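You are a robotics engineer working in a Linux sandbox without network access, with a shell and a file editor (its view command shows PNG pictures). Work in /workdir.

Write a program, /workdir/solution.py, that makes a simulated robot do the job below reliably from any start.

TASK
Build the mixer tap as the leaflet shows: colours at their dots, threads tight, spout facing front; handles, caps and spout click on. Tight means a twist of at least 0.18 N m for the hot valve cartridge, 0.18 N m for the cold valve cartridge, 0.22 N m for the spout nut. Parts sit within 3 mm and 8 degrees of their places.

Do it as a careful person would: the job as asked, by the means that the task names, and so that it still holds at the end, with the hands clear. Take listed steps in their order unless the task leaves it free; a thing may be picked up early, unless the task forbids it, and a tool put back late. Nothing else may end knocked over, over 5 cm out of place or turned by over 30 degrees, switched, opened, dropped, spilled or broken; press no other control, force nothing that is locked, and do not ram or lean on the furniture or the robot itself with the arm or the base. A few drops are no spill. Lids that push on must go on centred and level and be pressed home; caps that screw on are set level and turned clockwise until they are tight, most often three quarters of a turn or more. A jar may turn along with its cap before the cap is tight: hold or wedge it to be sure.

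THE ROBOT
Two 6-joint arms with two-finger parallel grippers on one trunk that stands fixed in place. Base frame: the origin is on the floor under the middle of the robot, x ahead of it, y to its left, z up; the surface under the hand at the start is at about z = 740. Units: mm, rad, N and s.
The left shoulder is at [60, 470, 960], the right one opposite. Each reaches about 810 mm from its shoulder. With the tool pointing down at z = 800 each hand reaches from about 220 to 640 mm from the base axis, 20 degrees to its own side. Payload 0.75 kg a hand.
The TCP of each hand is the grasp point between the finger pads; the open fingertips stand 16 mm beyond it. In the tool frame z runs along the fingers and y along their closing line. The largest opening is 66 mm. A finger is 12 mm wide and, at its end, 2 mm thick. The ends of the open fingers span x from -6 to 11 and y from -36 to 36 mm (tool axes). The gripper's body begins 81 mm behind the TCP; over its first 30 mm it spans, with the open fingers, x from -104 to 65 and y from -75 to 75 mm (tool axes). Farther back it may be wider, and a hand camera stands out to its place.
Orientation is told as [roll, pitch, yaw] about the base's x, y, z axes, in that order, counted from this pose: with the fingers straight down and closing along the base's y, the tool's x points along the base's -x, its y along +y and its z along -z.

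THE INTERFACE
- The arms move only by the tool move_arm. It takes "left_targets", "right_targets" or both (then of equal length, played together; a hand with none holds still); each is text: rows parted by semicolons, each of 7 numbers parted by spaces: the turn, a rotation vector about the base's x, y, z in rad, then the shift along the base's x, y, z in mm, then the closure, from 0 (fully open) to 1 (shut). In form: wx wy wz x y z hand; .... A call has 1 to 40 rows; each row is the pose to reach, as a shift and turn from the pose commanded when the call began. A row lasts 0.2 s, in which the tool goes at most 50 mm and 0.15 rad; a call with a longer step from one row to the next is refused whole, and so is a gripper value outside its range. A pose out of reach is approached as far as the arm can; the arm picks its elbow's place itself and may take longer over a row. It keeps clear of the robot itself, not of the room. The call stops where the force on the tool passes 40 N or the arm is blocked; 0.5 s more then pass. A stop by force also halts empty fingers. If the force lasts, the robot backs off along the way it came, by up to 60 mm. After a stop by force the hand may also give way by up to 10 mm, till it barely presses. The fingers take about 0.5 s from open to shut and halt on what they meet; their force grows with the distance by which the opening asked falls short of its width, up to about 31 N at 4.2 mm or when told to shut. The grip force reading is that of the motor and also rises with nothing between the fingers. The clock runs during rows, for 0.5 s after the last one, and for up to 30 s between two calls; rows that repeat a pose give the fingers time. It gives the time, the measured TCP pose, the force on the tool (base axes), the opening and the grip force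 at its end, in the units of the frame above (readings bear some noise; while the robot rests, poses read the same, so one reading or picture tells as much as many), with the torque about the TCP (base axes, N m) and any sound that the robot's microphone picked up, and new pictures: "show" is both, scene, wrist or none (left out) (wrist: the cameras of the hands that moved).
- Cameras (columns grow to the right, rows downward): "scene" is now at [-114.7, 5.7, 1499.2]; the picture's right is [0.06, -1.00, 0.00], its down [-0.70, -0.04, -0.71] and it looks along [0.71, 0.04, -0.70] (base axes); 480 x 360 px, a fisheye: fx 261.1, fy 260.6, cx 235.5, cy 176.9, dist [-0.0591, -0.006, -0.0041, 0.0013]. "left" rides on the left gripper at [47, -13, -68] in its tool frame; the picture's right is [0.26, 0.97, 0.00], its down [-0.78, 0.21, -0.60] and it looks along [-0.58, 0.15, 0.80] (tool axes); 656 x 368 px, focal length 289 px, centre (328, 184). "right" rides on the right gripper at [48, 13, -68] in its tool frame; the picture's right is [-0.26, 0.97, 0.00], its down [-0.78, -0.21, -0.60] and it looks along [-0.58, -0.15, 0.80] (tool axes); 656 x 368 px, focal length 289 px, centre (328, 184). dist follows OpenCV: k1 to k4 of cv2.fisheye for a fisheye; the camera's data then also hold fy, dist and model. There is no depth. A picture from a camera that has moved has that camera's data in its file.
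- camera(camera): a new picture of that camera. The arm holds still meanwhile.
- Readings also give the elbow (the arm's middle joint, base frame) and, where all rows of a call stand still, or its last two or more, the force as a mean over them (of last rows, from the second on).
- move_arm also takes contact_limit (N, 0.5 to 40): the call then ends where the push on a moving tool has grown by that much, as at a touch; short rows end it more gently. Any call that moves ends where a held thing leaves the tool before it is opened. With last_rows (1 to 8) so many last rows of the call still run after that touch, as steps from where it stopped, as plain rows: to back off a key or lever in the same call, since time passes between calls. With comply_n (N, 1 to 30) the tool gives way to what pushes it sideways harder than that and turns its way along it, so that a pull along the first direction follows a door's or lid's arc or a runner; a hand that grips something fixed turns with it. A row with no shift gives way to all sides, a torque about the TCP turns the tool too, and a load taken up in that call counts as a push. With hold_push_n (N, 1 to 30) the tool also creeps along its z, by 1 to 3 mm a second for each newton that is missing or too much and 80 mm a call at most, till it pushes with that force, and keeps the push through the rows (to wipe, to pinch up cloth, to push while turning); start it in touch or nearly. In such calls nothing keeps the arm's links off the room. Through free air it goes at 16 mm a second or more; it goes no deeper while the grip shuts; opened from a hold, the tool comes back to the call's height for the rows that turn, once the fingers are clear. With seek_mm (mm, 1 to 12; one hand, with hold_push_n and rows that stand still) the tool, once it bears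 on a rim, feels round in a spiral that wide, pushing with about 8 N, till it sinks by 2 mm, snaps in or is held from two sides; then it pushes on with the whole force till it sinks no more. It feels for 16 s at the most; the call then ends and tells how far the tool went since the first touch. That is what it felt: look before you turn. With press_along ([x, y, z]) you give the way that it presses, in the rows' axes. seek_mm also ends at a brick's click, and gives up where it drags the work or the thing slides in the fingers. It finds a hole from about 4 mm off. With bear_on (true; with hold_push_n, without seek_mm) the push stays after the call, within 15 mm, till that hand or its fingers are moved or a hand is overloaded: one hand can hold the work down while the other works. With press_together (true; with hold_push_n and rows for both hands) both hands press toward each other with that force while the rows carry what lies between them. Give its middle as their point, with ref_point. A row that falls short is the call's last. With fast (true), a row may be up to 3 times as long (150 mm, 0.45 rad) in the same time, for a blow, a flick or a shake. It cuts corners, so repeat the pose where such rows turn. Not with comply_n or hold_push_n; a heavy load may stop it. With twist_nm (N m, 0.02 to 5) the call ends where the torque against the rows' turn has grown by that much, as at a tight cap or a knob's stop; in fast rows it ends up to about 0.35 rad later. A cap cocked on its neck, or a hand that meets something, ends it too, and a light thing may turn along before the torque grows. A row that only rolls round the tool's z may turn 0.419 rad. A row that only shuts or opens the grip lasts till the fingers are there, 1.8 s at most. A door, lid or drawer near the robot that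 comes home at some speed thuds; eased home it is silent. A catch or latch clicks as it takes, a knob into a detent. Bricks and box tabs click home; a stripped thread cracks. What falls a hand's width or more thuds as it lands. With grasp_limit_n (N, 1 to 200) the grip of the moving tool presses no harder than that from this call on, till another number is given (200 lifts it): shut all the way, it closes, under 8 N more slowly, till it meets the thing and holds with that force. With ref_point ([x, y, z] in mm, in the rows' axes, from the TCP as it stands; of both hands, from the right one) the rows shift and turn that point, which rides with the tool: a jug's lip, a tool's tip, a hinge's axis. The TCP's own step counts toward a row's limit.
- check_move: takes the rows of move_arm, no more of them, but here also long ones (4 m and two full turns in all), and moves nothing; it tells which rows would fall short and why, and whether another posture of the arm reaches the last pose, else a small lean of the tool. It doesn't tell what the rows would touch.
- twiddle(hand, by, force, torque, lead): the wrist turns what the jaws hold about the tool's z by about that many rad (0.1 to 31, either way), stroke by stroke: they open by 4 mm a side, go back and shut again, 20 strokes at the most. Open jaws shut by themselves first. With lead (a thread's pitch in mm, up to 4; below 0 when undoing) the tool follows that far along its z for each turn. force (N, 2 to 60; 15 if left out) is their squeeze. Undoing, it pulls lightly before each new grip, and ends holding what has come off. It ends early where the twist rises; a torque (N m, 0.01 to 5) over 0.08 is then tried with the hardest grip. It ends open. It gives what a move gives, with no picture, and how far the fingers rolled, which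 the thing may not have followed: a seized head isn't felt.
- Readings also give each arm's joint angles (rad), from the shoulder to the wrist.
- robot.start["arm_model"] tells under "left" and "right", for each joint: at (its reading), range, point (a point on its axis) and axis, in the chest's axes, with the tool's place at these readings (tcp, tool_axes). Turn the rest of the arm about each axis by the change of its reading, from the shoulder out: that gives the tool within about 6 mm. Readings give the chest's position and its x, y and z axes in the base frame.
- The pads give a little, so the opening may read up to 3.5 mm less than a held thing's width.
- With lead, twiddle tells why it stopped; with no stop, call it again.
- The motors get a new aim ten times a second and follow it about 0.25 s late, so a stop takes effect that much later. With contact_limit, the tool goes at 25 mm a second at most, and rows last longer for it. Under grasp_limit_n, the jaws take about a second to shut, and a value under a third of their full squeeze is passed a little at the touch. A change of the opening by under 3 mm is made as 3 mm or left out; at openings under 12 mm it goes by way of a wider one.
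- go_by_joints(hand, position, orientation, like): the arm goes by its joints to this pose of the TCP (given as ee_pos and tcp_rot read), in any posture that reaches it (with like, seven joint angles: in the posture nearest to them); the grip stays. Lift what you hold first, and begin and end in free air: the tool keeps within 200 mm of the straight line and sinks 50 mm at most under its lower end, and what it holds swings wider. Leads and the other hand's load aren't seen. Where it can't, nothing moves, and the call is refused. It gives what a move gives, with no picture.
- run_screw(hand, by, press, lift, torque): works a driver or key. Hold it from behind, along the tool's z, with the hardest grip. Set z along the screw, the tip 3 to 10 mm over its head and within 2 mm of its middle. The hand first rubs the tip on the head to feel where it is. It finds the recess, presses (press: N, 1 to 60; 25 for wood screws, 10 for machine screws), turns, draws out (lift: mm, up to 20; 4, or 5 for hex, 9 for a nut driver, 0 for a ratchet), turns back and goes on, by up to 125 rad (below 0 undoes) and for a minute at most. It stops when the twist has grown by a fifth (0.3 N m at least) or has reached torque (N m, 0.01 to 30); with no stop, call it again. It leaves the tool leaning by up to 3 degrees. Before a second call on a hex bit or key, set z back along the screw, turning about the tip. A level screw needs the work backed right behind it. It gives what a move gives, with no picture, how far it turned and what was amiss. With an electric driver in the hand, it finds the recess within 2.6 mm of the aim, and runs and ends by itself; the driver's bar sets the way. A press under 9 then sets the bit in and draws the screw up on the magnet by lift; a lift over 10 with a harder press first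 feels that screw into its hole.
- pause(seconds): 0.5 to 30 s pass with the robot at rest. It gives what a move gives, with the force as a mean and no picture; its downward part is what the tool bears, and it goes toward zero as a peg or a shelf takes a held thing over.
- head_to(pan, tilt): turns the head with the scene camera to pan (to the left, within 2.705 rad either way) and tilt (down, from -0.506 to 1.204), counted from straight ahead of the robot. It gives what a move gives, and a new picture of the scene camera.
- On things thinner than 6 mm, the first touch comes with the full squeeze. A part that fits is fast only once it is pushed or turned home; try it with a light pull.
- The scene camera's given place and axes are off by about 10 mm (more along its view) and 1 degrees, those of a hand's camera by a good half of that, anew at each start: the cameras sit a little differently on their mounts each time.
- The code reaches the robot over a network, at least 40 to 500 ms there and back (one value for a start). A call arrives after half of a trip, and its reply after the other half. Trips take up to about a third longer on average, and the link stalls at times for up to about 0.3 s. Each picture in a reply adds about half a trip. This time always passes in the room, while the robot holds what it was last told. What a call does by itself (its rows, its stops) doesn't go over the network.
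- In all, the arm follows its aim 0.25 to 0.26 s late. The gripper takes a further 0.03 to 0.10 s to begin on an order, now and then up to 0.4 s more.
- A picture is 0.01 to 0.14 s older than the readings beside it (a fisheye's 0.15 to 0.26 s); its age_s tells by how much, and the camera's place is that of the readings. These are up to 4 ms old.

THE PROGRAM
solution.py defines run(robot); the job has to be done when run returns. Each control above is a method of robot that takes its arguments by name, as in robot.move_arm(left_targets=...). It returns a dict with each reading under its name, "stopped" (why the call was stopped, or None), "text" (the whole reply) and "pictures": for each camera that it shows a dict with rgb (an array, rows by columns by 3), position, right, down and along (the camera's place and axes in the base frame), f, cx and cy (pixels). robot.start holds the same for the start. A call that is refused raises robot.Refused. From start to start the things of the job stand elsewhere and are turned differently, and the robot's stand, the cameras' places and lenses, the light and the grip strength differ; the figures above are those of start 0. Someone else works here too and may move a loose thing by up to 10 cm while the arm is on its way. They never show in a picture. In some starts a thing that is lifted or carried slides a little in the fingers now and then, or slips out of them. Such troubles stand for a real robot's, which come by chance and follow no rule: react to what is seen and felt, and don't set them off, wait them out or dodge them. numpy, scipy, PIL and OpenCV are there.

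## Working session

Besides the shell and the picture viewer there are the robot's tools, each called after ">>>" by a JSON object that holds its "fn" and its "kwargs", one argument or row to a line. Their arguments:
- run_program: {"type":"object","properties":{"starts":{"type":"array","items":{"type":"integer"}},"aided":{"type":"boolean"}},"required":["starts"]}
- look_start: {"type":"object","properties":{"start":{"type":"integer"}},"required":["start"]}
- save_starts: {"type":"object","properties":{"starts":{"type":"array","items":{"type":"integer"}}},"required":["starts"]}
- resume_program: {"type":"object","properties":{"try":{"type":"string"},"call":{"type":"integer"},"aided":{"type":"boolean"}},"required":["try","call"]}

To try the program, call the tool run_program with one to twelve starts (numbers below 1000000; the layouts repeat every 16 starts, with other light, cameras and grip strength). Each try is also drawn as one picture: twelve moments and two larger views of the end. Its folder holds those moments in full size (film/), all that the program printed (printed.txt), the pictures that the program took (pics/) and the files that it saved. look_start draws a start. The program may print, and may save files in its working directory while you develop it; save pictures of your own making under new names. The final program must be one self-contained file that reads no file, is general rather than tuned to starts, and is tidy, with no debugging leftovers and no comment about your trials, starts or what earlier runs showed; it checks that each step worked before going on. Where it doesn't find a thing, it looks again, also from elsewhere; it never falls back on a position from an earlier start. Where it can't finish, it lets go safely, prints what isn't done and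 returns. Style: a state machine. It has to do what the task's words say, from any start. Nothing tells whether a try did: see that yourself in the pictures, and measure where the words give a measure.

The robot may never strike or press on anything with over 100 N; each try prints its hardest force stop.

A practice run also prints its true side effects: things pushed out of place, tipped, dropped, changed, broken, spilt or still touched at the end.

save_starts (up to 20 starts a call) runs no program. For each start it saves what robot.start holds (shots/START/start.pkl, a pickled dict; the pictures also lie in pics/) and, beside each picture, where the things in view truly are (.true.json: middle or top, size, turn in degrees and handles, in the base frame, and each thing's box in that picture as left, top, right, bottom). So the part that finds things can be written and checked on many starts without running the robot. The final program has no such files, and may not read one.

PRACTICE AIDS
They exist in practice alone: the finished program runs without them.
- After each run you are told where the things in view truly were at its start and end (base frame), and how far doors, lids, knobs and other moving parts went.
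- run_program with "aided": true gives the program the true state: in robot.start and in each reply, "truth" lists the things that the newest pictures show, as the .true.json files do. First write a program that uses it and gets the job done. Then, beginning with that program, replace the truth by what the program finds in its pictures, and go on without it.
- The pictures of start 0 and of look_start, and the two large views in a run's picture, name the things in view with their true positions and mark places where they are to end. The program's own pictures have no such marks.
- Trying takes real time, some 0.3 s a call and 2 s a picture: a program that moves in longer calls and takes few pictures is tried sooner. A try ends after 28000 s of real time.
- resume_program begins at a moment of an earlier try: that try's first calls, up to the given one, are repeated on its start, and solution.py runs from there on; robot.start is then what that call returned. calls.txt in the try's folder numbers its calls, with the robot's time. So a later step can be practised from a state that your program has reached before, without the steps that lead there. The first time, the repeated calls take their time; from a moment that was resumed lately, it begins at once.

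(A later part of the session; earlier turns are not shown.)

```bash
cd /workdir; cat src/50_bench.py src/60_planner.py
```

```text
# ---------------------------------------------------------------- what is on the table

INVENTORY = {name: 2 if name in ('seal', 'shroud') else 1 for name, kind in KINDS.items() if kind.hue}
LEAFLET_LEAN = 22 * DEG


def upright(place):
    return place[2, 2] > .9


def lying(spot, direction, kind):
    """The pose of a part on its side, with its top pointing in that direction."""
    axes = rz(direction) @ ry(np.pi / 2)
    return pose(spot + kind.solids[0].radius * UP - axes @ kind.middle, axes)


def resting_poses(name, spot):
    """The ways in which a thing may rest at a spot of the table."""
    if 'cartridge' in name:
        return [lying(spot, direction, KINDS[name]) for direction in np.arange(0, 360, 24) * DEG]
    return [pose(spot, rz(yaw * DEG)) for yaw in ((0, 22, 45, 67) if 'handle' in name else (0,))]


def leeway(thing, shift):
    """How far a thing on the table may be from where it is believed to be."""
    if not upright(thing.place):
        tip = np.r_[np.cross(UP, thing.place[:3, 2]) * 4 * DEG, 0, 0, 0]
        return spread([.01, .01, 10], [shift, shift, .5]) + np.outer(tip, tip)
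    yaw = {ROUND: .01, 4: 12, 1: 3}[thing.kind.symmetry]
    return spread([.01, .01, yaw], [shift, shift, .2])


class Bench:
    """The table and what is known to be on it."""

    def __init__(self, view, camera):
        """Finds the table and what is fixed on it in the head camera's plan view."""
        masks = hues(view.rgb)
        green = blobs(morph(masks['green'], cv2.MORPH_OPEN, 7), 5000)
        if not green:
            raise Setback('the table was not seen')
        self.edge = cv2.convexHull(np.float32(view.on_level(pixels_of(green[0]), camera, TABLE)[:, :2]))[:, 0]
        self.things = []
        covered = morph(self.table(view, camera) & ~masks['green'], cv2.MORPH_CLOSE, 3)
        for blob in blobs(morph(covered, cv2.MORPH_OPEN, 23), 1700):
            if masks['pale'][blob].mean() > .4:
                self.add_leaflet(view.on_level(pixels_of(blob), camera, TABLE))
            elif masks['dark'][blob].mean() > .3:
                self.add_fixture(view, camera, blob, {'body': 275})
        for blob in blobs(morph(masks['wood'] & self.bare(view, camera), cv2.MORPH_OPEN, 7), 150):
            self.add_fixture(view, camera, blob, {'block': 150, 'stand': 75})
        for name in 'body', 'stand', 'leaflet':
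            if len(self.named(name)) != 1:
                raise Setback(f'the {name} was not seen')
        self.body = self.named('body')[0]
        self.things.append(Thing('spout', raised(self.named('stand')[0].place, SPOUT_IN_STAND)))
        dots = apply(camera @ self.body.place, [[DOT_X, y, PLATE_TOP] for y in (PORT, -PORT)])
        redness = sample(view.smooth, view.project(dots)) @ [1, 0, -1]
        self.hot = PORT * np.sign(redness[0] - redness[1])

    def add_leaflet(self, points):
        y = np.unique(points[:, 1])
        x = np.array([points[points[:, 1] == column, 0].min() for column in y])
        foot = x < np.percentile(x, 30) + 25
        for slack in 20, 10, 10:
            slope, offset = np.polyfit(y[foot], x[foot], 1)
            foot = np.abs(x - slope * y - offset) < slack
        middle = (y[foot].min() + y[foot].max()) / 2
        axes = rz(-np.arctan(slope)) @ ry(LEAFLET_LEAN)
        self.things.append(Thing('leaflet', pose([slope * middle + offset, middle, TABLE], axes)))

    def add_fixture(self, view, camera, blob, lengths):
        """Adds the one of some oblong things, with these lengths, that a patch shows."""
        points = view.on_level(pixels_of(blob), camera, TABLE + 14)[:, :2]
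        name = min(lengths, key=lambda name: abs(lengths[name] - np.ptp(points[:, 1])))
        thing = Thing(name, pose([*(points.min(0) + points.max(0)) / 2, TABLE]))
        match = locate(view, thing.shapes(camera), camera, thing.middle, spread([.001, .001, 2], [12, 12, .001]), 6)
        if match.share > .3 and abs(lengths[name] - np.ptp(points[:, 1])) < 50:
            thing.place = displacement(match.twist * [0, 0, 1, 1, 1, 0], thing.middle) @ thing.place
            self.things.append(thing)

    def inside(self, point):
        """How far a point lies within the table's edge."""
        return cv2.pointPolygonTest(self.edge, (float(point[0]), float(point[1])), True)

    def named(self, name):
        return [thing for thing in self.things if thing.name == name]

    def loose(self):
        return [thing for thing in self.things if thing.kind.grip and not thing.fitted]

    def missing(self):
        return [name for name, count in INVENTORY.items() if len(self.named(name)) < count]

    def free_spots(self, but=None):
        """Spots of the table that are well clear of everything, those that both arms reach best first."""
        grid = np.dstack([*np.mgrid[240:640:20, -400:401:20], np.full((20, 41), TABLE)]).reshape(-1, 3)
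        room = np.min([thing.distance(grid + 5 * UP) for thing in self.things if thing is not but], 0)
        room = np.minimum(room, [self.inside(spot) + 10 for spot in grid])
        reach = np.max([norm(grid - shoulder(sign), axis=1) for sign in (1, -1)], 0)
        spots = []
        for spot in grid[np.argsort(reach + 5 * (75 - room).clip(0) + 1000 * (room < 45))]:
            if len(spots) < 4 and all(norm(spot - other) > 70 for other in spots):
                spots.append(spot)
        return spots

    def cover(self, view, camera, but=None, margin=3):
        """The pixels that known things take up."""
        shells = [shape for thing in self.things if thing is not but for shape in thing.shells()]
        return view.cover(shells, camera, margin)

    def table(self, view, camera):
        return morph(view.cover([prism('dark', self.edge, TABLE)], camera), cv2.MORPH_ERODE, 9)

    def bare(self, view, camera, margin=3):
        """The pixels in which nothing known hides the table."""
        return self.table(view, camera) & ~view.hidden & ~self.cover(view, camera, margin=margin)

    def clues(self, view, camera):
        """The spots where the plan view shows something unknown. Forgets the parts that have left their places."""
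        usual = cv2.medianBlur(np.uint8(view.smooth.clip(0, 255)), 31) + 1.0
        ratio = view.smooth / usual
        odd = (ratio.max(2) > 1.13) | (ratio.min(2) < .75)
        for thing in self.loose():
            area = view.cover(thing.shells(), camera, 1)
            if thing.kind.hue and odd[area].mean() < .12:
                self.things.remove(thing)
        patches = blobs(morph(odd & self.bare(view, camera), cv2.MORPH_CLOSE, 5), 14)
        spots = [view.on_level(pixels_of(patch).mean(0), camera, TABLE + 8) for patch in patches if patch.sum() < 900]
        return [spot for spot in spots if self.inside(spot) > 20 and spot[0] < 800 and abs(spot[1]) < 620]

    def discover(self, view, camera):
        """Adds the missing parts that a hand camera's picture shows on the table."""
        free = self.bare(view, camera, 5)
        if free.sum() < 3000:
            return
        masks = hues(view.rgb * table_gain(view.rgb[free]))
        for hue in 'red', 'blue', 'pale', 'dark':
            for blob in blobs(morph(masks[hue] & free, cv2.MORPH_CLOSE, 5), 40)[:8]:
                names = [name for name in self.missing() if KINDS[name].hue == hue]
                thing = self.identify(view, camera, blob & free, names) if free[blob].mean() > .5 else None
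                if thing:
                    self.things.append(thing)
                    free &= ~view.cover(thing.shells(), camera, 5)

    def identify(self, view, camera, blob, names):
        """The part whose outline best fits a patch of colour, if any does."""
        pixels, best, found = pixels_of(blob), .55, None
        for name in names:
            height = 13 if 'cartridge' in name else .7 * max(solid.high for solid in KINDS[name].solids)
            spot = view.on_level((pixels.min(0) + pixels.max(0)) / 2, camera, TABLE + height) - height * UP
            if norm(apply(camera, spot)) > 360:
                continue
            for place in resting_poses(name, spot):
                thing = Thing(name, place)
                match = locate(view, thing.shapes(camera), camera, thing.middle, leeway(thing, 6),
                               0 if 'cartridge' in name else 14)
                thing.place = displacement(match.twist, thing.middle) @ place
                area = view.cover(thing.shells(), camera, 2)
                whole = not (area & view.hidden).any() and not area[[0, -1]].any() and not area[:, [0, -1]].any()
                apart = all(other.distance(thing.middle[None]) > 8 for other in self.things)
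                score = match.share * area[blob].mean() ** .5 * whole * apart
                if score > best:
                    best, found = score, thing
        return found
# ---------------------------------------------------------------- choosing arms, grips and ways

NOTCH = 10 * DEG
RELAY_COST = 3.0
NO_LOAD = np.zeros((0, 3))

Choice = namedtuple('Choice', 'cost tool', defaults=(np.inf, None))
Move = namedtuple('Move', 'cost arm thing pick put target', defaults=(np.inf,) + (None,) * 5)
Stroke = namedtuple('Stroke', 'cost arm lean turns', defaults=(np.inf, None, 0, ()))


def cheapest(options, nothing):
    return min([nothing, *options], key=lambda option: option.cost)


def grasp(kind, place, turn, lean):
    """The tool pose that holds a part, turned about the part's axis and leaning against it."""
    axes = place[:3, :3] @ attitude(turn, lean)
    return pose(apply(place, kind.middle) - axes @ pad_point(axes, kind.grip.depth if upright(place) else 6), axes)


def backed(tool):
    """The pose from which the camera sees what the fingers are about to take or have just let go."""
    return raised(tool @ pose(-38 * UP), 12)


def yaw_between(kind, place, target):
    """The turn about its axis that takes a part from the target to a place, and the share that is no symmetry."""
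    axes = target[:3, :3].T @ place[:3, :3]
    turn = np.arctan2(axes[1, 0] - axes[0, 1], axes[0, 0] + axes[1, 1])
    return turn, 0.0 if kind.symmetry == ROUND else wrap(turn, 2 * np.pi / kind.symmetry)


def seated(held, target, like):
    """The tool pose that has the held part at the target, turned as nearly as may be like another pose."""
    turn, excess = yaw_between(held.kind, like @ held.place, target)
    return target @ pose(rotation=rz(turn - excess)) @ inv(held.place)


class Planner:
    """Weighs the poses of an arm by its reach and by how clear it stays of a set of things."""

    def __init__(self, things, notch=NOTCH):
        self.things, self.notch = things, notch

    def gaps(self, points, limit):
        """The gaps between some points and each thing that comes within a limit of them."""
        gaps = [limit]
        for thing in self.things:
            near = points[((points - thing.middle) ** 2).sum(1) < (thing.kind.extent + limit) ** 2]
            if len(near):
                gaps.append(thing.distance(near).min())
        return np.minimum(gaps, limit)

    def clearance(self, arm, q, opening, load=NO_LOAD):
        """The least gap that the gripper, the forearm and what is held leave."""
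        points = apply(arm.tool_at(q), np.vstack([HOUSING, forearm(q, arm.sign), fingers(opening), load]))
        return min(self.gaps(points, 25).min(), points[:len(HOUSING), 2].min() - TABLE)

    @staticmethod
    def strain(arm, tool):
        """The cost of a pose for the arm itself: a stretched elbow and a straight wrist steer badly."""
        if norm(tool[:3, 3] - HAND * tool[:3, 2] - shoulder(arm.sign)) > 650:
            return np.inf
        q = arm.joints_for(tool)
        bend = q[2] - ELBOW_OFFSET
        if bend < .3 or (q < JOINT_LOW + .06).any() or (q > JOINT_HIGH - .06).any():
            return np.inf
        return 8 * max(0, .9 - bend) ** 2 + 15 * max(0, .6 - q[4]) ** 2 + .1 * q[3] ** 2 + .03 * q[5] ** 2

    def effort(self, arm, tool):
        """The cost of working in a pose: a leaning hand gives way, most of all when it leans aside."""
        leaning = tool[:3, 2] @ rz(arm.radial(tool[:3, 3]))
        return self.strain(arm, tool) + 1.5 * leaning[0] ** 2 + 4 * leaning[1] ** 2

    def crowding(self, arm, tool, part):
        """The cost of how near to other things the open hand comes on its way to a part."""
        opening = part.kind.opening
        bulk = apply(tool, np.vstack([HOUSING, forearm(arm.joints_for(tool), arm.sign)]))
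        tips = apply(tool, fingers(opening))
        wide, narrow = np.r_[self.gaps(bulk, 20), min(bulk[:, 2].min() - TABLE, 20)], self.gaps(tips, 9)
        if min(wide.min() - 4, narrow.min() - 1.5, part.distance(bulk).min() - 3, part.distance(tips).min() - 2) < 0:
            return np.inf
        away = Planner(self.things + [part])
        for height in 0, 45, 90:
            if away.clearance(arm, arm.joints_for(raised(backed(tool), height)), opening) < 4:
                return np.inf
        return 8 * ((1 - wide / 20) ** 2).sum() + 8 * ((1 - narrow / 9) ** 2).sum() + self.strain(arm, backed(tool)) / 4

    @staticmethod
    def best(tools, floors, surcharge):
        """The cheapest of some poses, whose costs are their floors and a surcharge that is slow to reckon."""
        choice = Choice()
        for index in np.argsort(floors):
            if floors[index] >= choice.cost:
                break
            choice = cheapest([Choice(floors[index] + surcharge(tools[index]), tools[index])], choice)
        return choice

    def vantage(self, arm, target, distance, swing=0.0):
        """A pose from which the camera sees the target from about above, swung that far from straight ahead."""
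        tools, floors = [], []
        for turn in range(-40, 41, 20):
            for lean in range(-10, 51, 10):
                tools.append(arm.viewpoint(target, arm.radial(target) + swing + turn * DEG, lean * DEG, distance))
                floors.append(self.strain(arm, tools[-1]) + 2 * (turn / 40) ** 2 + (lean / 20) ** 2)
        return self.best(tools, floors, lambda tool: 0 if self.clearance(arm, arm.joints_for(tool), OPENING) > 20 else np.inf)

    def holds(self, arm, name, place, shunned=()):
        """The best tool pose for each way of holding a part at a place."""
        part, found = Thing(name, place), {}
        period = self.notch if part.kind.symmetry == ROUND else 2 * np.pi / part.kind.symmetry
        for lean in np.arange(-80 * DEG, 81 * DEG, self.notch):
            if not upright(place):
                groups = [[bearing(-place[2, :3] * np.sign(lean))]] if abs(lean) > 25 * DEG else []
            else:
                firsts = [period / 2] if part.kind.symmetry == 4 else np.arange(0, period - 1e-6, NOTCH)
                groups = [first + np.arange(0, 2 * np.pi - 1e-6, period) for first in firsts]
            for turns in groups:
                tools = [grasp(part.kind, place, turn, lean) for turn in turns]
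                floors = [self.effort(arm, tool) + 1.5 * sum(norm(turn_of(tool @ inv(other))) < .3 for other in shunned)
                          for tool in tools]
                choice = self.best(tools, floors, lambda tool: self.crowding(arm, tool, part))
                if choice.tool is not None:
                    found[arm, round(lean / DEG), round(turns[0] / NOTCH + .01) % max(1, round(period / NOTCH))] = choice
        return found

    def move(self, arms, thing, target, spots, shunned):
        """The cheapest move of a part to the target, or else to a spot from which it gets there more easily."""
        def holds(place):
            return {way: choice for arm in arms for way, choice in self.holds(arm, thing.name, place, shunned).items()}

        def join(picks, puts, place):
            return cheapest([Move(picks[way].cost + puts[way].cost, way[0], thing, picks[way].tool, puts[way].tool, place)
                             for way in picks if way in puts], Move())

        here, there = holds(thing.place), holds(target)
        best = join(here, there, target)
        for spot in spots:
            if best.cost < RELAY_COST + cheapest(here.values(), Choice()).cost + cheapest(there.values(), Choice()).cost:
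                break
            for place in resting_poses(thing.name, spot):
                between = holds(place)
                first = join(here, between, place)
                best = cheapest([first._replace(cost=first.cost + join(between, there, target).cost + RELAY_COST)], best)
        return best

    def stroke(self, arms, part):
        """The arm, the lean and the clockwise run of turns with which to screw a part in."""
        turns, strokes = -NOTCH * np.arange(36), []
        for arm in arms:
            for lean in np.arange(-60 * DEG, 61 * DEG, self.notch):
                tools = [grasp(part.kind, part.place, turn, lean) for turn in turns]
                costs = [self.effort(arm, tool) for tool in tools]
                costs = np.tile([cost + self.crowding(arm, tool, part) if cost < 6 else np.inf
                                 for cost, tool in zip(costs, tools)], 2)
                for first in range(36):
                    for count in range(2, 19, 2):
                        run = costs[first:first + count + 1]
                        strokes.append(Stroke(run.mean() + run.max() / 2 + 20 / count, arm, lean,
                                              turns[first] - NOTCH * np.arange(count + 1)))
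        return cheapest(strokes, Stroke())

    def way(self, arm, goal, load=NO_LOAD):
        """Joint angles along a way to a pose: up, across at the least height that keeps clear, and down."""
        start, ways = arm.tool, []
        low = max(start[2, 3], goal[2, 3])
        for height in low + np.array([0, 25, 50, 80, 120, 170, 230]):
            up = arm.line(raised(start, height - start[2, 3]))
            down = arm.line(raised(goal, height - goal[2, 3]), goal)[::-1] + [arm.joints_for(goal)]
            across = list(np.linspace(up[-1], down[0], 3 + int(np.abs(down[0] - up[-1]).max() / .04)))
            gap = min(self.clearance(arm, q, max(arm.opening, arm.width), load) for q in across)
            sag = min(arm.tool_at(q)[2, 3] for q in across) - min(height, TABLE + 45)
            ways.append((min(gap, 20 + sag), up + down))
            if ways[-1][0] >= 18:
                break
        gap, path = max(ways, key=lambda way: way[0])
        if gap < 4:
            raise Setback(f'the {arm.side} arm has no clear way')
        return path
```

```bash
cd /workdir; cat src/70_job.py
```

```text
# ---------------------------------------------------------------- the job

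# Heights of a part's foot: where it is clear of the tap, where it must be in line, where it rests, where it is home.
Step = namedtuple('Step', 'name y clear entry rest home')
SCREWED = {'red cartridge': .18, 'blue cartridge': .18, 'nut': .22}
CLICKED = ('handle', 'cap', 'spout')
THREAD_TURN = 18.7
ATTEMPTS = 8


def leaflet_steps(hot):
    ports = {'red': hot, 'blue': -hot}.items()
    return [*(Step('seal', y, 49.4, 49.4, 49.4, FLANGE_TOP) for _, y in ports),
            *(Step(colour + ' cartridge', y, 53.2, 49.4, 43.3, 38.3) for colour, y in ports),
            Step('gland ring', 0, 60.2, 60.2, BOSS_TOP, BOSS_TOP),
            Step('nut', 0, 63.3, 63.3, 53.8, 47.8),
            *(Step('shroud', y, 99.3, 66.6, 41.5, 41.5) for _, y in ports),
            *(Step(colour + ' handle', y, 99.3, 99.3, 86.3, 86.3) for colour, y in ports),
            *(Step(colour + ' cap', y, 115.5, 115.5, 110, 110) for colour, y in ports),
            Step('spout', 0, 68.2, 68.2, 38.5, 38.5)]


State = Enum('State', 'BEGIN SURVEY CHOOSE FETCH CARRY INSERT LAY_DOWN SCREW INSPECT RECOVER FINISH END')


class Job:
    """The state machine. Each state is a method that does its work and names the next state."""

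    def __init__(self, robot):
        self.robot = robot
        self.arms = [Arm(robot, 'left'), Arm(robot, 'right')]
        self.bench = None
        self.steps = leaflet_steps(PORT)
        self.arm = self.move = self.held = self.as_seen = None
        self.shunned, self.setbacks = [], 0

    def run(self, state=State.BEGIN):
        while state != State.END:
            try:
                state = getattr(self, state.name.lower())()
            except (Setback, self.robot.Refused) as setback:
                print(f'{state.name}: {setback}')
                self.setbacks += 1
                state = State.END if state == State.FINISH else State.FINISH if self.setbacks > 2 * ATTEMPTS else State.RECOVER

    # ------------------------------------------------------------ the states

    def begin(self):
        for arm in self.arms:
            arm.anchor(arm.joints_for(park_pose(arm)))
        self.bench = Bench(*self.overview())
        self.steps = leaflet_steps(self.bench.hot)
        for arm in self.arms:
            self.calibrate(arm)
        return State.SURVEY

    def survey(self):
        """Finds the parts that are missing: the head camera gives clues, and the hand cameras follow them up."""
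        self.use(None)
        bench = self.bench
        clues = bench.clues(*self.overview())
        for swing in np.array([0, 45, -45]) * DEG:
            for spot in sorted(clues, key=lambda spot: -spot[1]):
                if bench.missing() and all(norm((thing.middle - spot)[:2]) > 30 for thing in bench.loose()):
                    self.scout(spot, swing)
            if not swing:
                clues += [apply(bench.body.place, [x, y, 0]) for x in (-90, 90) for y in (-130, 0, 130)]
        if not [thing for thing in bench.loose() if thing.name == self.step.name]:
            raise Setback(f'the {self.step.name} was not found')
        return State.CHOOSE

    def choose(self):
        parts = [thing for thing in self.bench.loose() if thing.name == self.step.name]
        if not parts:
            return State.SURVEY
        for notch in NOTCH, NOTCH / 3:
            self.move = cheapest([self.planner(part, notch).move(self.arms, part, self.seat(self.step.rest),
                                                                 self.bench.free_spots(part), self.shunned)
                                  for part in parts], Move())
            if self.move.cost < 9:
                break
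        if not self.move.arm:
            raise Setback(f'neither hand can get the {self.step.name} to its place')
        return State.FETCH

    def fetch(self):
        _, arm, part, pick, _, _ = self.move
        self.use(arm)
        arm.opening = part.kind.opening
        self.travel(backed(pick))
        shift = self.see_part(arm.look(), part)
        if shift is None:
            self.bench.things.remove(part)
            raise Setback(f'the {part.name} is not where it was')
        if norm(apply(shift, part.middle) - part.middle) > 6 or norm(turn_of(shift)) > 12 * DEG:
            return State.CHOOSE
        pick = shift @ pick
        self.shunned.append(pick)
        arm.come(pick, apply(inv(pick), part.middle))
        held = Thing(part.name, inv(arm.tool) @ part.place)
        held.place[1, 3] -= held.middle[1]
        arm.close(part.kind.grip)
        self.held, self.as_seen = held, self.see_held(arm.look(), held)
        self.bench.things.remove(part)
        arm.glide(raised(arm.tool, 35))
        return State.CARRY if self.move.target[2, 3] > TABLE + 30 else State.LAY_DOWN

    def carry(self):
        self.travel(seated(self.held, self.seat(self.step.clear + 20), self.move.put))
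        view = self.arm.look()
        self.mind_slide(view)
        if not self.see_body(view):
            raise Setback("the tap's body was not seen")
        return State.INSERT

    def insert(self):
        arm, step, held = self.arm, self.step, self.held
        tool, foot = seated(held, self.seat(0), self.move.put), held.place[:3, 3]
        arm.come(raised(tool, step.entry + 2.5), foot, .4)
        height, force, clicks = arm.miss(tool, foot)[2], 0, step.name.endswith(CLICKED)
        for _ in range(3):
            if height > max(step.entry - 3, step.rest + .7):
                arm.steer(raised(tool, max(height - 4, step.rest - 1)), foot)
                height = arm.miss(tool, foot)[2]
        while force <= (32 if clicks else 0) and (clicks or height > step.rest + 1):
            arm.bear([raised(tool, height - 4)], foot, force)
            height, before = arm.miss(tool, foot)[2], height
            if 'snap' in arm.reply['text']:
                break
            force += 4 * (before - height < 1)
        self.let_go(self.seat(step.rest if step.name in SCREWED else step.home))
        return State.SCREW if step.name in SCREWED else State.INSPECT

    def lay_down(self):
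        arm, held, target = self.arm, self.held, self.move.target
        self.travel(seated(held, raised(target, 30), self.move.put))
        self.mind_slide(arm.look())
        arm.come(seated(held, raised(target, .5), self.move.put), held.middle, 1)
        self.let_go(target)
        return State.CHOOSE

    def screw(self):
        part, step = self.move.thing, self.step
        _, arm, lean, turns = self.planner(part).stroke(self.arms, part)
        if not arm:
            raise Setback(f'neither hand can turn the {part.name}')
        self.use(arm)
        arm.opening = part.kind.opening
        self.travel(backed(grasp(part.kind, part.place, turns[0], lean)))
        self.see_body(arm.look())
        turned, firm = 0.0, 0
        while firm < 2:
            if turned > 1.7 * THREAD_TURN:
                raise Setback(f'the {part.name} does not get tight')
            start = grasp(part.kind, part.place, turns[0], lean)
            point = apply(inv(start), part.middle)
            arm.come(start, point, 1.2)
            arm.close(part.kind.grip)
            low, last = arm.miss(start, point)[2], 0
            for last in range(2, len(turns), 2):
                turned += 2 * NOTCH
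                part.place = self.seat(np.interp(turned, [0, THREAD_TURN], [step.rest, step.home]))
                tools = [raised(grasp(part.kind, part.place, turn, lean), low) for turn in turns[last - 1:last + 1]]
                arm.bear(tools, point, 3 if turned < 7 else 0, 1)
                firm = firm + 1 if arm.twist > SCREWED[part.name] + .08 else 0
                if firm == 2:
                    break
            arm.set_fingers(part.kind.opening)
            if firm < 2:
                arm.follow([arm.joints_for(raised(grasp(part.kind, part.place, turn, lean), 8))
                            for turn in turns[last::-1]])
        part.place = self.seat(step.home)
        arm.glide(backed(arm.tool))
        return State.INSPECT

    def inspect(self):
        part, view = self.move.thing, self.arm.look()
        self.see_body(view)
        match = locate(view, part.shapes(self.arm.camera, True), self.arm.camera, part.middle,
                       spread([3, 3, 5], [1, 1, 3]))
        part.fitted = True
        self.steps.pop(0)
        self.shunned, self.setbacks = [], 0
        return State.CHOOSE if self.steps else State.FINISH

    def recover(self):
        """Gets the hand free, and starts the step afresh."""
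        arm, held = self.arm, self.held
        if not self.bench or not all(arm.calibrated for arm in self.arms):
            return State.BEGIN if self.setbacks < 3 else State.FINISH
        if held and not arm.holds(held.kind.grip):
            held = self.held = None
        if arm:
            if not held and arm.width > 5:
                arm.set_fingers(max(arm.opening, min(arm.width + 14, OPENING)))
            arm.glide(raised(arm.tool if held else backed(arm.tool), 45))
            if arm.adrift:
                arm.anchor(arm.q)
        if held:
            return State.FINISH
        return State.SURVEY if self.setbacks < ATTEMPTS else State.FINISH

    def finish(self):
        for step in self.steps:
            print(f'Not done: the {step.name}')
        self.use(None)
        return State.END

    # ------------------------------------------------------------ moving

    @property
    def step(self):
        return self.steps[0]

    def seat(self, height):
        return self.bench.body.place @ pose([0, self.step.y, height])

    def planner(self, but=None, notch=NOTCH):
        uncharted = [] if all(arm.calibrated for arm in self.arms) else [Thing('uncharted', pose([500, 0, TABLE]))]
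        return Planner([thing for thing in self.bench.things if thing is not but] + uncharted, notch)

    def use(self, arm):
        """Lets one arm work, with the other one out of its way."""
        if self.arm and self.arm is not arm:
            self.travel(park_pose(self.arm))
        self.arm = arm

    def travel(self, goal):
        load = apply(self.held.place, self.held.kind.corners) if self.held else NO_LOAD
        self.arm.follow(self.planner().way(self.arm, goal, load))

    def let_go(self, place):
        part = self.move.thing
        self.arm.set_fingers(part.kind.opening)
        part.place, self.held = place, None
        self.bench.things.append(part)
        self.arm.glide(backed(self.arm.tool))

    # ------------------------------------------------------------ looking

    def overview(self):
        return plan_view(self.robot.head_to(pan=0, tilt=.9)['pictures']['scene'])

    def visit(self, arms, target, distance, swing):
        """Takes a picture of a place from about that distance."""
        for farther in 1, 1.15, 1.3, 1.5:
            choices = {arm: self.planner().vantage(arm, target, distance * farther, swing) for arm in arms}
            arm = min(arms, key=lambda arm: choices[arm].cost - 1.5 * (arm is self.arm))
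            if choices[arm].tool is not None:
                self.use(arm)
                arm.opening = OPENING
                self.travel(choices[arm].tool)
                return arm.look()
        raise Setback('no hand can look at a place')

    def calibrate(self, arm):
        """Learns the camera's colours, its mount and the arm's errors from views of the tap's body."""
        body, fingers_seen = self.bench.body, False
        for swing in np.array([0, 35, -35, 15, -15]) * DEG:
            view = self.visit([arm], body.middle, 330, swing)
            arm.gain = arm.gain * table_gain(view.rgb[self.bench.bare(view, arm.camera)])
            fingers_seen = fingers_seen or arm.find_own_fingers(arm.look())
            if fingers_seen and self.see_body(arm.look(), reach=70, turns=np.arange(-9, 10, 3) * DEG):
                break
        else:
            raise Setback(f'the {arm.side} camera did not find its fingers and the body')
        arm.calibrated = True
        for swing in np.array([45, -45]) * DEG:
            self.see_body(self.visit([arm], body.middle, 250, swing), reach=20)

    def scout(self, spot, swing):
        view = self.visit(self.arms, spot, 230, swing)
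        self.see_body(view)
        for thing in self.bench.named('block') + self.bench.named('stand'):
            if view.shows(apply(self.arm.camera, thing.middle)):
                self.see_part(view, thing)
        self.bench.discover(view, self.arm.camera)

    def masked(self, view, but):
        """The view without the pixels in which other things, or what is held, may hide a thing."""
        view, camera = copy.copy(view), self.arm.camera
        others = [thing for thing in self.bench.things if thing is not but and
                  (but is self.bench.body or norm(apply(camera, thing.middle)) < norm(apply(camera, but.middle)))]
        shells = [shape for thing in others if thing is not self.bench.body for shape in thing.shells()]
        view.hidden = view.hidden | view.cover(shells, camera, 3)
        if self.held:
            view.hidden |= view.cover(self.held.shells(), self.arm.eye, 5)
        return view

    def see_body(self, view, **search):
        body = self.bench.body
        return self.arm.sight(self.masked(view, body), body.shapes(self.arm.camera), body.middle, **search) is not None

    def see_part(self, view, part):
        """Finds a thing near its believed place, and gives the motion that takes that place to the true one."""
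        self.see_body(view, reach=0)
        shift = self.arm.sight(self.masked(view, part), part.shapes(self.arm.camera), part.middle, leeway(part, 5), 24)
        if shift is not None:
            part.place = shift @ part.place
        return shift

    def see_held(self, view, like):
        """The held part as the picture shows it, in the tool's frame."""
        eye = self.arm.eye
        match = locate(view, like.shapes(eye, True), eye, like.middle, spread([1, 6, 1], [3, .3, 3]))
        return Thing(like.name, displacement(match.twist, like.middle) @ like.place)

    def mind_slide(self, view):
        if not self.arm.holds(self.held.kind.grip):
            raise Setback(f'the {self.held.name} has left the fingers')
        seen = self.see_held(view, self.as_seen)
        slide = twist_of(seen.place @ inv(self.as_seen.place), self.as_seen.middle)
        if norm(slide[3:]) > 1 or norm(slide[:3]) > 3 * DEG:
            self.held.place, self.as_seen = displacement(slide, self.as_seen.middle) @ self.held.place, seen


def park_pose(arm):
    return pose([170, 690 * arm.sign, 1080], attitude(1.1 * arm.sign, 0))


def run(robot):
    Job(robot).run()
```

```bash
cd /workdir; cat dev/b.sh dev/debug.py dev/main.py dev/extra.py dev/core.py dev/lo.sh dev/sh.py dev/t33.py; ls runs | tail -20; du -sh runs; df -h . | tail -1
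```

```text
#!/bin/bash
# usage: b.sh [run n] ; extra python in dev/extra.py
cd /workdir; if [ -n "$1" ]; then echo "RESUME = ('$1', $2)" > /tmp/res.py; else echo "RESUME = None" > /tmp/res.py; fi
touch dev/extra.py; dev/build.sh dev/debug.py /tmp/res.py dev/main.py dev/extra.py
# ---- dev layer
import pickle, os, time, sys, base64, zlib
np.set_printoptions(precision=2, suppress=True, linewidth=200)
LOG = []; KEEP = True
say = print; OUT = []
def print(*a, end='\n'):
    with open('out.txt', 'a') as f: say(*a, end=end, file=f)
SHOTS = []
class Spy:
    def __init__(s, robot, n=0):
        s.__dict__.update(r=robot, start=robot.start, n=n, truth={}, Refused=robot.Refused)
    def __getattr__(s, name):
        if name.startswith('__'): raise AttributeError(name)
        def call(**kw):
            d = getattr(s.r, name)(**kw); s.n += 1
            LOG.append(dict(n=s.n, name=name, kw=kw, d={**d, 'text': d['text'][:300] if name != 'camera' else '', 'pictures': {c: {**p, 'rgb': cv2.imencode('.png', p['rgb'])[1] if KEEP else None} for c, p in (d.get('pictures') or {}).items()}}))
            for l in d['text'].split('\n'):
                if l and not l.startswith(('left_', 'right_', 'chest', 'head pan', 'truth', 'clock', 'picture', 'taken', 'left joints', 'right joints')): print(f'  [{s.n}] ~~', l[:300])
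            if d.get('truth'): s.truth = d['truth']
            return d
        return call
    def __reduce__(s): return (int, (s.n,))
def overlay(view, shapes, frame, label, scale=2):
    im = cv2.resize((255 * (view.rgb.clip(0, 255) / 255) ** .8).astype(np.uint8), None, fx=scale, fy=scale, interpolation=cv2.INTER_CUBIC)
    e = outline(view, shapes, frame, view.hidden) if shapes else None
    if e is not None:
        off, g = find_edges(view, e, 2)
        for p, o, gg in zip(e.pixels, off, g):
            cv2.circle(im, tuple(np.round(((p + .5) * scale - .5) * 8).astype(int).tolist()), 8, (0, 255, 0) if abs(o) < 1.2 and gg > 3 else (255, 0, 255), -1, cv2.LINE_AA, 3)
    im = np.ascontiguousarray(im[::-1, ::-1]); cv2.putText(im, label, (4, 20), 0, .7, (255, 255, 0), 2)
    return im
SPY = [None]
def snap(view, shapes, frame, label):
    n = SPY[0].n if SPY[0] else 0; k = sum(s == n for s in SHOTS); SHOTS.append(n)
    cv2.imwrite(f'o{n:04d}_{k}.jpg', overlay(view, shapes, frame, f'{n} {label}')[..., ::-1], [1, 88])
_locate = locate
QUIET = [0]
def locate(view, shapes, frame, pivot, covariance, *a, **k):
    m = _locate(view, shapes, frame, pivot, covariance, *a, **k)
    if QUIET[0]: return m
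    txt = f'{m.share:.2f} {m.count:.0f} r{np.round(m.twist[:3] / DEG, 1)} t{np.round(m.twist[3:], 1)}'
    if VERBOSE: print(f'  [{SPY[0].n}] fit', sys._getframe(1).f_code.co_name, sys._getframe(2).f_code.co_name, txt)
    snap(view, shapes, frame @ displacement(m.twist, pivot), txt)
    return m
_discover = Bench.discover
def discover(self, view, camera, *a, **k):
    QUIET[0] = 1; before = list(self.things); t = time.process_time()
    try: _discover(self, view, camera, *a, **k)
    finally: QUIET[0] = 0
    new = [t for t in self.things if t not in before]
    print(f'  [{SPY[0].n}] found', [(t.name, t.middle.round().tolist()) for t in new], round(time.process_time() - t, 1))
DISC = []
if 'core' not in __name__: Bench.discover = discover
VERBOSE = True
def dump():
    pickle.dump(LOG, open('log.pkl', 'wb'))
def save_state(state):
    pickle.dump(state, open(f'state{SPY[0].n:04d}.pkl', 'wb'))
def truth(name):
    return [(t['centre'], t['yaw'], t['tilt']) for t in SPY[0].truth if name in t['name']]
def register():
    import types
    m = types.ModuleType(__name__); m.__dict__.update(globals()); sys.modules[__name__] = m
class Loader(pickle.Unpickler):
    def find_class(s, m, n):
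        return globals()[n] if n in globals() and not m.startswith(('numpy', 'builtins', 'scipy')) else super().find_class(m, n)
def load_state(run, n):
    job, state = Loader(open(f'/workdir/runs/{run}/state{n:04d}.pkl', 'rb')).load()
    return job, state
Kind.__reduce__ = lambda k: (kind_named, ([n for n in KINDS if KINDS[n] is k][0],))
def kind_named(n): return KINDS[n]
def run(robot):
    register(); r = SPY[0] = Spy(robot); t = time.time()
    try: main(r)
    finally: dump(); say('real', round(time.time() - t), 'cpu', round(time.process_time()), 'calls', r.n)
def hl(T):
    z = T[:3, 2]; h = bearing(np.cross(T[:3, 1], UP)); return f'h{h / DEG:.0f} l{np.arcsin(z @ [np.cos(h), np.sin(h), 0]) / DEG:.0f}'
def clock(): return next((e['d']['clock'] for e in LOG[::-1] if 'clock' in e['d']), 0)
JOB = [None]; STOP = [None]
def wrap_state(name):
    f = getattr(Job, name)
    def g(self):
        JOB[0] = self
        if name in ('choose', 'fetch', 'carry', 'insert', 'screw', 'inspect', 'recover', 'survey'):
            for a in self.arms: a.reply = {k: v for k, v in a.reply.items() if k != 'pictures'}
            save_state((self, name))
        if STOP[0] and STOP[0](self, name): return State.FINISH if name != 'finish' else f(self)
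        print(f'[{SPY[0].n}] t={clock():.0f} {name.upper()}', self.steps[0].name if self.steps else '')
        t = time.process_time(); r = f(self)
        if name == 'choose' and self.move and self.move.arm:
            m = self.move; print(f'    plan {m.arm.side} {m.cost:.1f} at {m.thing.middle.round()} pick {hl(m.pick)} put {hl(m.put)} to {m.target[:3, 3].round()} cpu {time.process_time() - t:.1f}')
        if name == 'inspect' and SPY[0].truth: print('    truth', [(t['name'], t['centre'], t['tilt'], t['yaw']) for t in SPY[0].truth if self.move.thing.name.split()[-1] in t['name']])
        return r
    setattr(Job, name, g)
for _s in State:
    if _s != State.END: wrap_state(_s.name.lower())
def wrap_arm(name):
    f = getattr(Arm, name)
    def g(self, *a, **k):
        r = f(self, *a, **k); job = JOB[0]; txt = ''
        if name in ('come', 'steer'): txt = f'miss {self.miss(a[0], a[1])} ang {turn_of(self.tool @ inv(a[0])) / DEG}'
        if name == 'bear': txt = f'F{a[2]} miss {self.miss(a[0][-1], a[1])} ang {turn_of(self.tool @ inv(a[0][-1])) / DEG} twist {self.twist:.2f}'
        if job.held and job.move.target[2, 3] > TABLE + 30: txt += f' foot {apply(inv(job.seat(0)) @ self.tool, job.held.place[:3, 3])}'
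        if name != 'steer' or sys._getframe(1).f_code.co_name != 'come':
            print(f'  [{SPY[0].n}] {name}', txt, 'lag', np.round((self.command - self.q) * 1e3).astype(int).tolist(), 'F', self.force.round().astype(int).tolist(), 'w', self.width)
        return r
    setattr(Arm, name, g)
for _n in 'come', 'steer', 'bear', 'close': wrap_arm(_n)
def main(r):
    if RESUME:
        job, state = load_state(*RESUME); job.robot = r; r.n = RESUME[1]
        for a in job.arms: a.robot = r
        state = State[state.upper()]
    else: job, state = Job(r), State.BEGIN
    try: job.run(state)
    finally: say('left', [s.name for s in job.steps], 'clock', round(clock()))

import glob,pickle,sys,os,json
exec(''.join(open(f).read() for f in sorted(glob.glob('/workdir/src/[0-9]*.py'))))
exec(open('/workdir/dev/debug.py').read()); locate=_locate; print=say
from scipy.spatial import cKDTree
def sheet(ims,cols=3,s=1.,out='/workdir/pics/m.png'):
    ims=[cv2.resize(np.ascontiguousarray(i),None,fx=s,fy=s,interpolation=cv2.INTER_AREA if s<1 else cv2.INTER_CUBIC) for i in ims]
    h=max(i.shape[0] for i in ims);w=max(i.shape[1] for i in ims);W=np.zeros((h*((len(ims)+cols-1)//cols),w*cols,3),np.uint8)
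    for k,i in enumerate(ims): W[k//cols*h:k//cols*h+i.shape[0],k%cols*w:k%cols*w+i.shape[1]]=i if i.ndim==3 else i[...,None]
    cv2.imwrite(out,W[...,::-1])
def crop(view,shapes,cam,centre,half,scale=3,label=''):
    im=overlay(view,shapes,cam,'',scale); p=view.project(apply(cam,centre)); x,y=((np.array([view.width,view.height])-p)*scale).astype(int); H=half*scale
    im=np.pad(im,((H,H),(H,H),(0,0))); x=np.clip(x,0,im.shape[1]-2*H); y=np.clip(y,0,im.shape[0]-2*H); im=np.ascontiguousarray(im[y:y+2*H,x:x+2*H]); cv2.putText(im,label,(3,14),0,.5,(255,255,0),1); return im
def bundle(par,free,views,cams,scene,reaches,cam_sd=(.15,.7),sd={},pivot=None):
    """views: list of View; cams: list of frames; scene(par,i)->shapes"""
    par=dict(par);p0=dict(par);n=len(free);tw=np.zeros((len(views),6));piv=np.array(pivot,float)
    for reach in reaches:
        N=n+6*len(views);Hs=np.zeros((N,N));g=np.zeros(N);stats=[]
        for i,v in enumerate(views):
            cam=cams[i]@displacement(tw[i],piv);S=scene(par,i);e=outline(v,S,cam,v.hidden)
            if e is None: continue
            off,sh=find_edges(v,e,reach);P=np.vstack([s.points for s in S]);idx=cKDTree(P).query(e.points)[1]
            seen=apply(cam,e.points);pull=(np.c_[e.normals,-(e.normals*seen[:,:2]).sum(1)/seen[:,2]]*v.focal/seen[:,2:])@cam[:3,:3]
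            J=np.zeros((len(off),N))
            for k,f in enumerate(free): J[:,k]=((np.vstack([s.points for s in scene({**par,f:par[f]+.01},i)])-P)[idx]*pull).sum(1)/.01
            J[:,n+6*i:n+6*i+6]=np.c_[np.cross(e.points-piv,pull),pull]
            w=e.weights*np.clip((sh-2)/5,0,1)/(1+(off/(.4*reach))**2)**2/.64;Hs+=J.T*w@J;g+=J.T@(w*off);stats.append(np.average((abs(off)<1.2)&(sh>3),weights=e.weights))
        pr=np.r_[[1/sd.get(f,3)**2 for f in free],np.tile(np.r_[[1/(cam_sd[0]*DEG)**2]*3,[1/cam_sd[1]**2]*3],len(views))]
        x=np.r_[[(par[f]-p0[f])*(f in sd) for f in free],tw.ravel()];st=np.linalg.solve(Hs+np.diag(pr),g-pr*x)
        for k,f in enumerate(free): par[f]+=st[k]
        tw+=st[n:].reshape(-1,6)
    C=np.sqrt(np.diag(inv(Hs+np.diag(pr))));print(' '.join(f'{f}={par[f]:.2f}({C[k]:.2f})' for k,f in enumerate(free)));print('share',np.array(stats));
    return par,[c@displacement(t,piv) for c,t in zip(cams,tw)]
def mkview(rgb,eye=None,width=66):
    v=View(rgb,FOCAL[0],[327.5,183.5])
    if eye is not None: v.hidden=v.cover(finger_shapes(width,60),eye,4)
    return v
FOCAL=[289.]
def states(run): return sorted(int(f[-8:-4]) for f in glob.glob(f'/workdir/runs/{run}/state*.pkl'))
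_L={}
def log(run):
    if run not in _L: _L[run]={e['n']:e for e in pickle.load(open(f'/workdir/runs/{run}/log.pkl','rb'))}
    return _L[run]
def view_at(run,n,arm):
    L=log(run); m=max(k for k in L if k<n and 'left_width' in L[k]['d']); arm.read(L[m]['d'])
    class R:
        def camera(s,camera):
            p=dict(L[n]['d']['pictures'][camera]); p['rgb']=cv2.imdecode(p['rgb'],1); return dict(pictures={camera:p})
    arm.robot=R(); return arm.look()
def hl(T):
    z = T[:3, 2]; h = bearing(np.cross(T[:3, 1], UP)); return f'h{h / DEG:.0f} l{np.arcsin(z @ [np.cos(h), np.sin(h), 0]) / DEG:.0f}'
#!/bin/bash
# lo.sh run from to
awk -v a=$2 -v b=${3:-99999} '{ if (match($0,/\[[0-9]+\]/) && RSTART<4) n=substr($0,RSTART+1,RLENGTH-2)+0; if (n>=a && n<=b) print }' /workdir/runs/$1/out.txt | grep -av "^Not done" | sed 's/  */ /g' | cut -c1-${W:-210}
import sys,glob,cv2,numpy as np,argparse
a=argparse.ArgumentParser();a.add_argument('run');a.add_argument('ns',nargs='*');a.add_argument('-c',type=int,default=3);a.add_argument('-s',type=float,default=.5);a.add_argument('--crop');a.add_argument('--raw',action='store_true');a.add_argument('-g',type=float,default=1);a.add_argument('--last',type=int)
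a=a.parse_args();d=glob.glob('/workdir/runs/'+(f'{int(a.run):03d}_*' if a.run.isdigit() else a.run))[0]
def want(n): return not a.ns or any((int(s.split('-')[0])<=n<=int(s.split('-')[-1])) if '_' not in s else False for s in a.ns)
ims=[]
if a.raw:
    import pickle
    for e in pickle.load(open(d+'/log.pkl','rb')):
        if want(e['n']):
            for c,p in (e['d'].get('pictures') or {}).items():
                if p['rgb'].ndim<3: p['rgb']=cv2.imdecode(p['rgb'],1)
                im=p['rgb'][...,::-1] if c=='scene' else p['rgb'][::-1,::-1,::-1]
                ims.append((f"{e['n']}",cv2.resize(np.ascontiguousarray(im),None,fx=2,fy=2,interpolation=cv2.INTER_CUBIC)))
else:
    for f in sorted(glob.glob(d+'/o*.jpg')):
        k=f.split('/')[-1][1:-4]
        if want(int(k.split('_')[0])) or k.lstrip('0') in a.ns: ims.append((k if a.crop else '',cv2.imread(f)))
if a.last: ims=ims[-a.last:]
x0,y0,x1,y1=map(int,a.crop.split(',')) if a.crop else (0,0,9999,9999)
out=[]
for k,i in ims:
    i=cv2.resize((255*(i[y0:y1,x0:x1]/255)**a.g).astype(np.uint8),None,fx=a.s,fy=a.s,interpolation=cv2.INTER_AREA if a.s<1 else cv2.INTER_CUBIC);cv2.putText(i,k,(3,14),0,.5,(0,255,255),1);out.append(i)
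h=max(i.shape[0] for i in out);w=max(i.shape[1] for i in out);W=np.zeros((h*((len(out)+a.c-1)//a.c),w*a.c,3),np.uint8)
for k,i in enumerate(out): W[k//a.c*h:k//a.c*h+i.shape[0],k%a.c*w:k%a.c*w+i.shape[1]]=i
cv2.imwrite('/workdir/pics/m.png',W);print(len(out),W.shape)
exec(open('/workdir/dev/core.py').read())
NAME={'valve seal':'seal','chrome shroud':'shroud','nylon gland ring':'gland ring','spout nut':'nut','hot valve cartridge':'red cartridge','cold valve cartridge':'blue cartridge','hot cross handle':'red handle','cold cross handle':'blue handle','hot index cap':'red cap','cold index cap':'blue cap'}
class R: pass
class U(pickle.Unpickler):
    def find_class(s,m,n):
        return globals()[n] if n in globals() and not m.startswith(('numpy','builtins')) else super().find_class(m,n)
for s in sys.argv[1:]:
    d=glob.glob(f'/workdir/runs/02[89]_start{s}')[-1]; job=U(open(glob.glob(d+'/state*.pkl')[0],'rb')).load()
    for t in job.bench.things: t.kind=KINDS[t.name]
    for a in job.arms: a.calibrated=True
    job.steps=leaflet_steps(76.); job.shunned=[]; print('==',s,job.bench.body.place[:2,3])
    def hl(T): z=T[:3,2]; h=bearing(np.cross(T[:3,1],UP)); return f'h{h/DEG:4.0f} l{np.arcsin(z@[np.cos(h),np.sin(h),0])/DEG:3.0f}'
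    while job.steps:
        t0=time.time()
        if not [t for t in job.bench.loose() if t.name==job.step.name]: job.steps.pop(0); continue
        try: job.choose()
        except Setback as e: print(e); job.steps.pop(0); continue
        m=job.move; relay=m.target[2,3]<770
        print(f'{m.thing.name:15s} {m.arm.side:5s} {m.cost:5.1f} at {m.thing.middle[:2].round()} pick {hl(m.pick)} put {hl(m.put)}', ('RELAY',m.target[:2,3].round()) if relay else '', round(time.time()-t0,1))
        m.thing.place=m.target
        if relay: continue
        if m.thing.name in SCREWED:
            t0=time.time(); k=job.planner(m.thing).stroke(job.arms,m.thing); print('      stroke',round(k.cost,1),k.arm and (k.arm.side,round(k.lean/DEG),round(k.turns[0]/DEG),round(k.turns[-1]/DEG)),round(time.time()-t0,1))
        m.thing.place=job.seat(job.step.home); m.thing.fitted=True; job.steps.pop(0)
        if len(job.steps)==2: break
    for t in job.bench.loose():
        print(t.name,t.middle); P=job.planner(t)
        for a in job.arms:
            print(a.side,{k[1:]:round(v.cost,1) for k,v in P.holds(a,t.name,t.place).items()})
            P=Planner([x for x in job.bench.things if x is not t and x.name!='spout']); print(a.side,{k[1:]:round(v.cost,1) for k,v in P.holds(a,t.name,t.place).items()})
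            P=job.planner(t)
    print([(t.name,t.place[:3,3]) for t in job.bench.things if t.name in ('leaflet','stand')])
    t=job.bench.named('blue cap')[0]; P=job.planner(t); a=job.arms[1]
    for lean in (20,30,40,50,-30,-40,-50):
        for h in range(-60,100,10):
            T=grasp(t.kind,t.place,(h+(180 if lean<0 else 0))*DEG,lean*DEG); e=P.effort(a,T)
            if e<np.inf:
                bulk=apply(T,np.vstack([HOUSING,forearm(a.joints_for(T),a.sign)]))
                print(lean,h,round(e,1),[(x.name,round(x.distance(bulk).min())) for x in P.things if x.distance(bulk).min()<20],round(bulk[:,2].min()-TABLE),[round(P.clearance(a,a.joints_for(raised(backed(T),k)),33)) for k in (0,45,90)])
027_start5
027_start6
027_start7
027_start8
027_start9
028_start0
028_start13
029_start0
029_start1
029_start2
029_start3
029_start5
029_start6
029_start7
029_start8
030_start0
030_start13
031_start0
031_start13
031_start4
895M	runs
/dev/vda        252G  2.4G   79G   3% /
```

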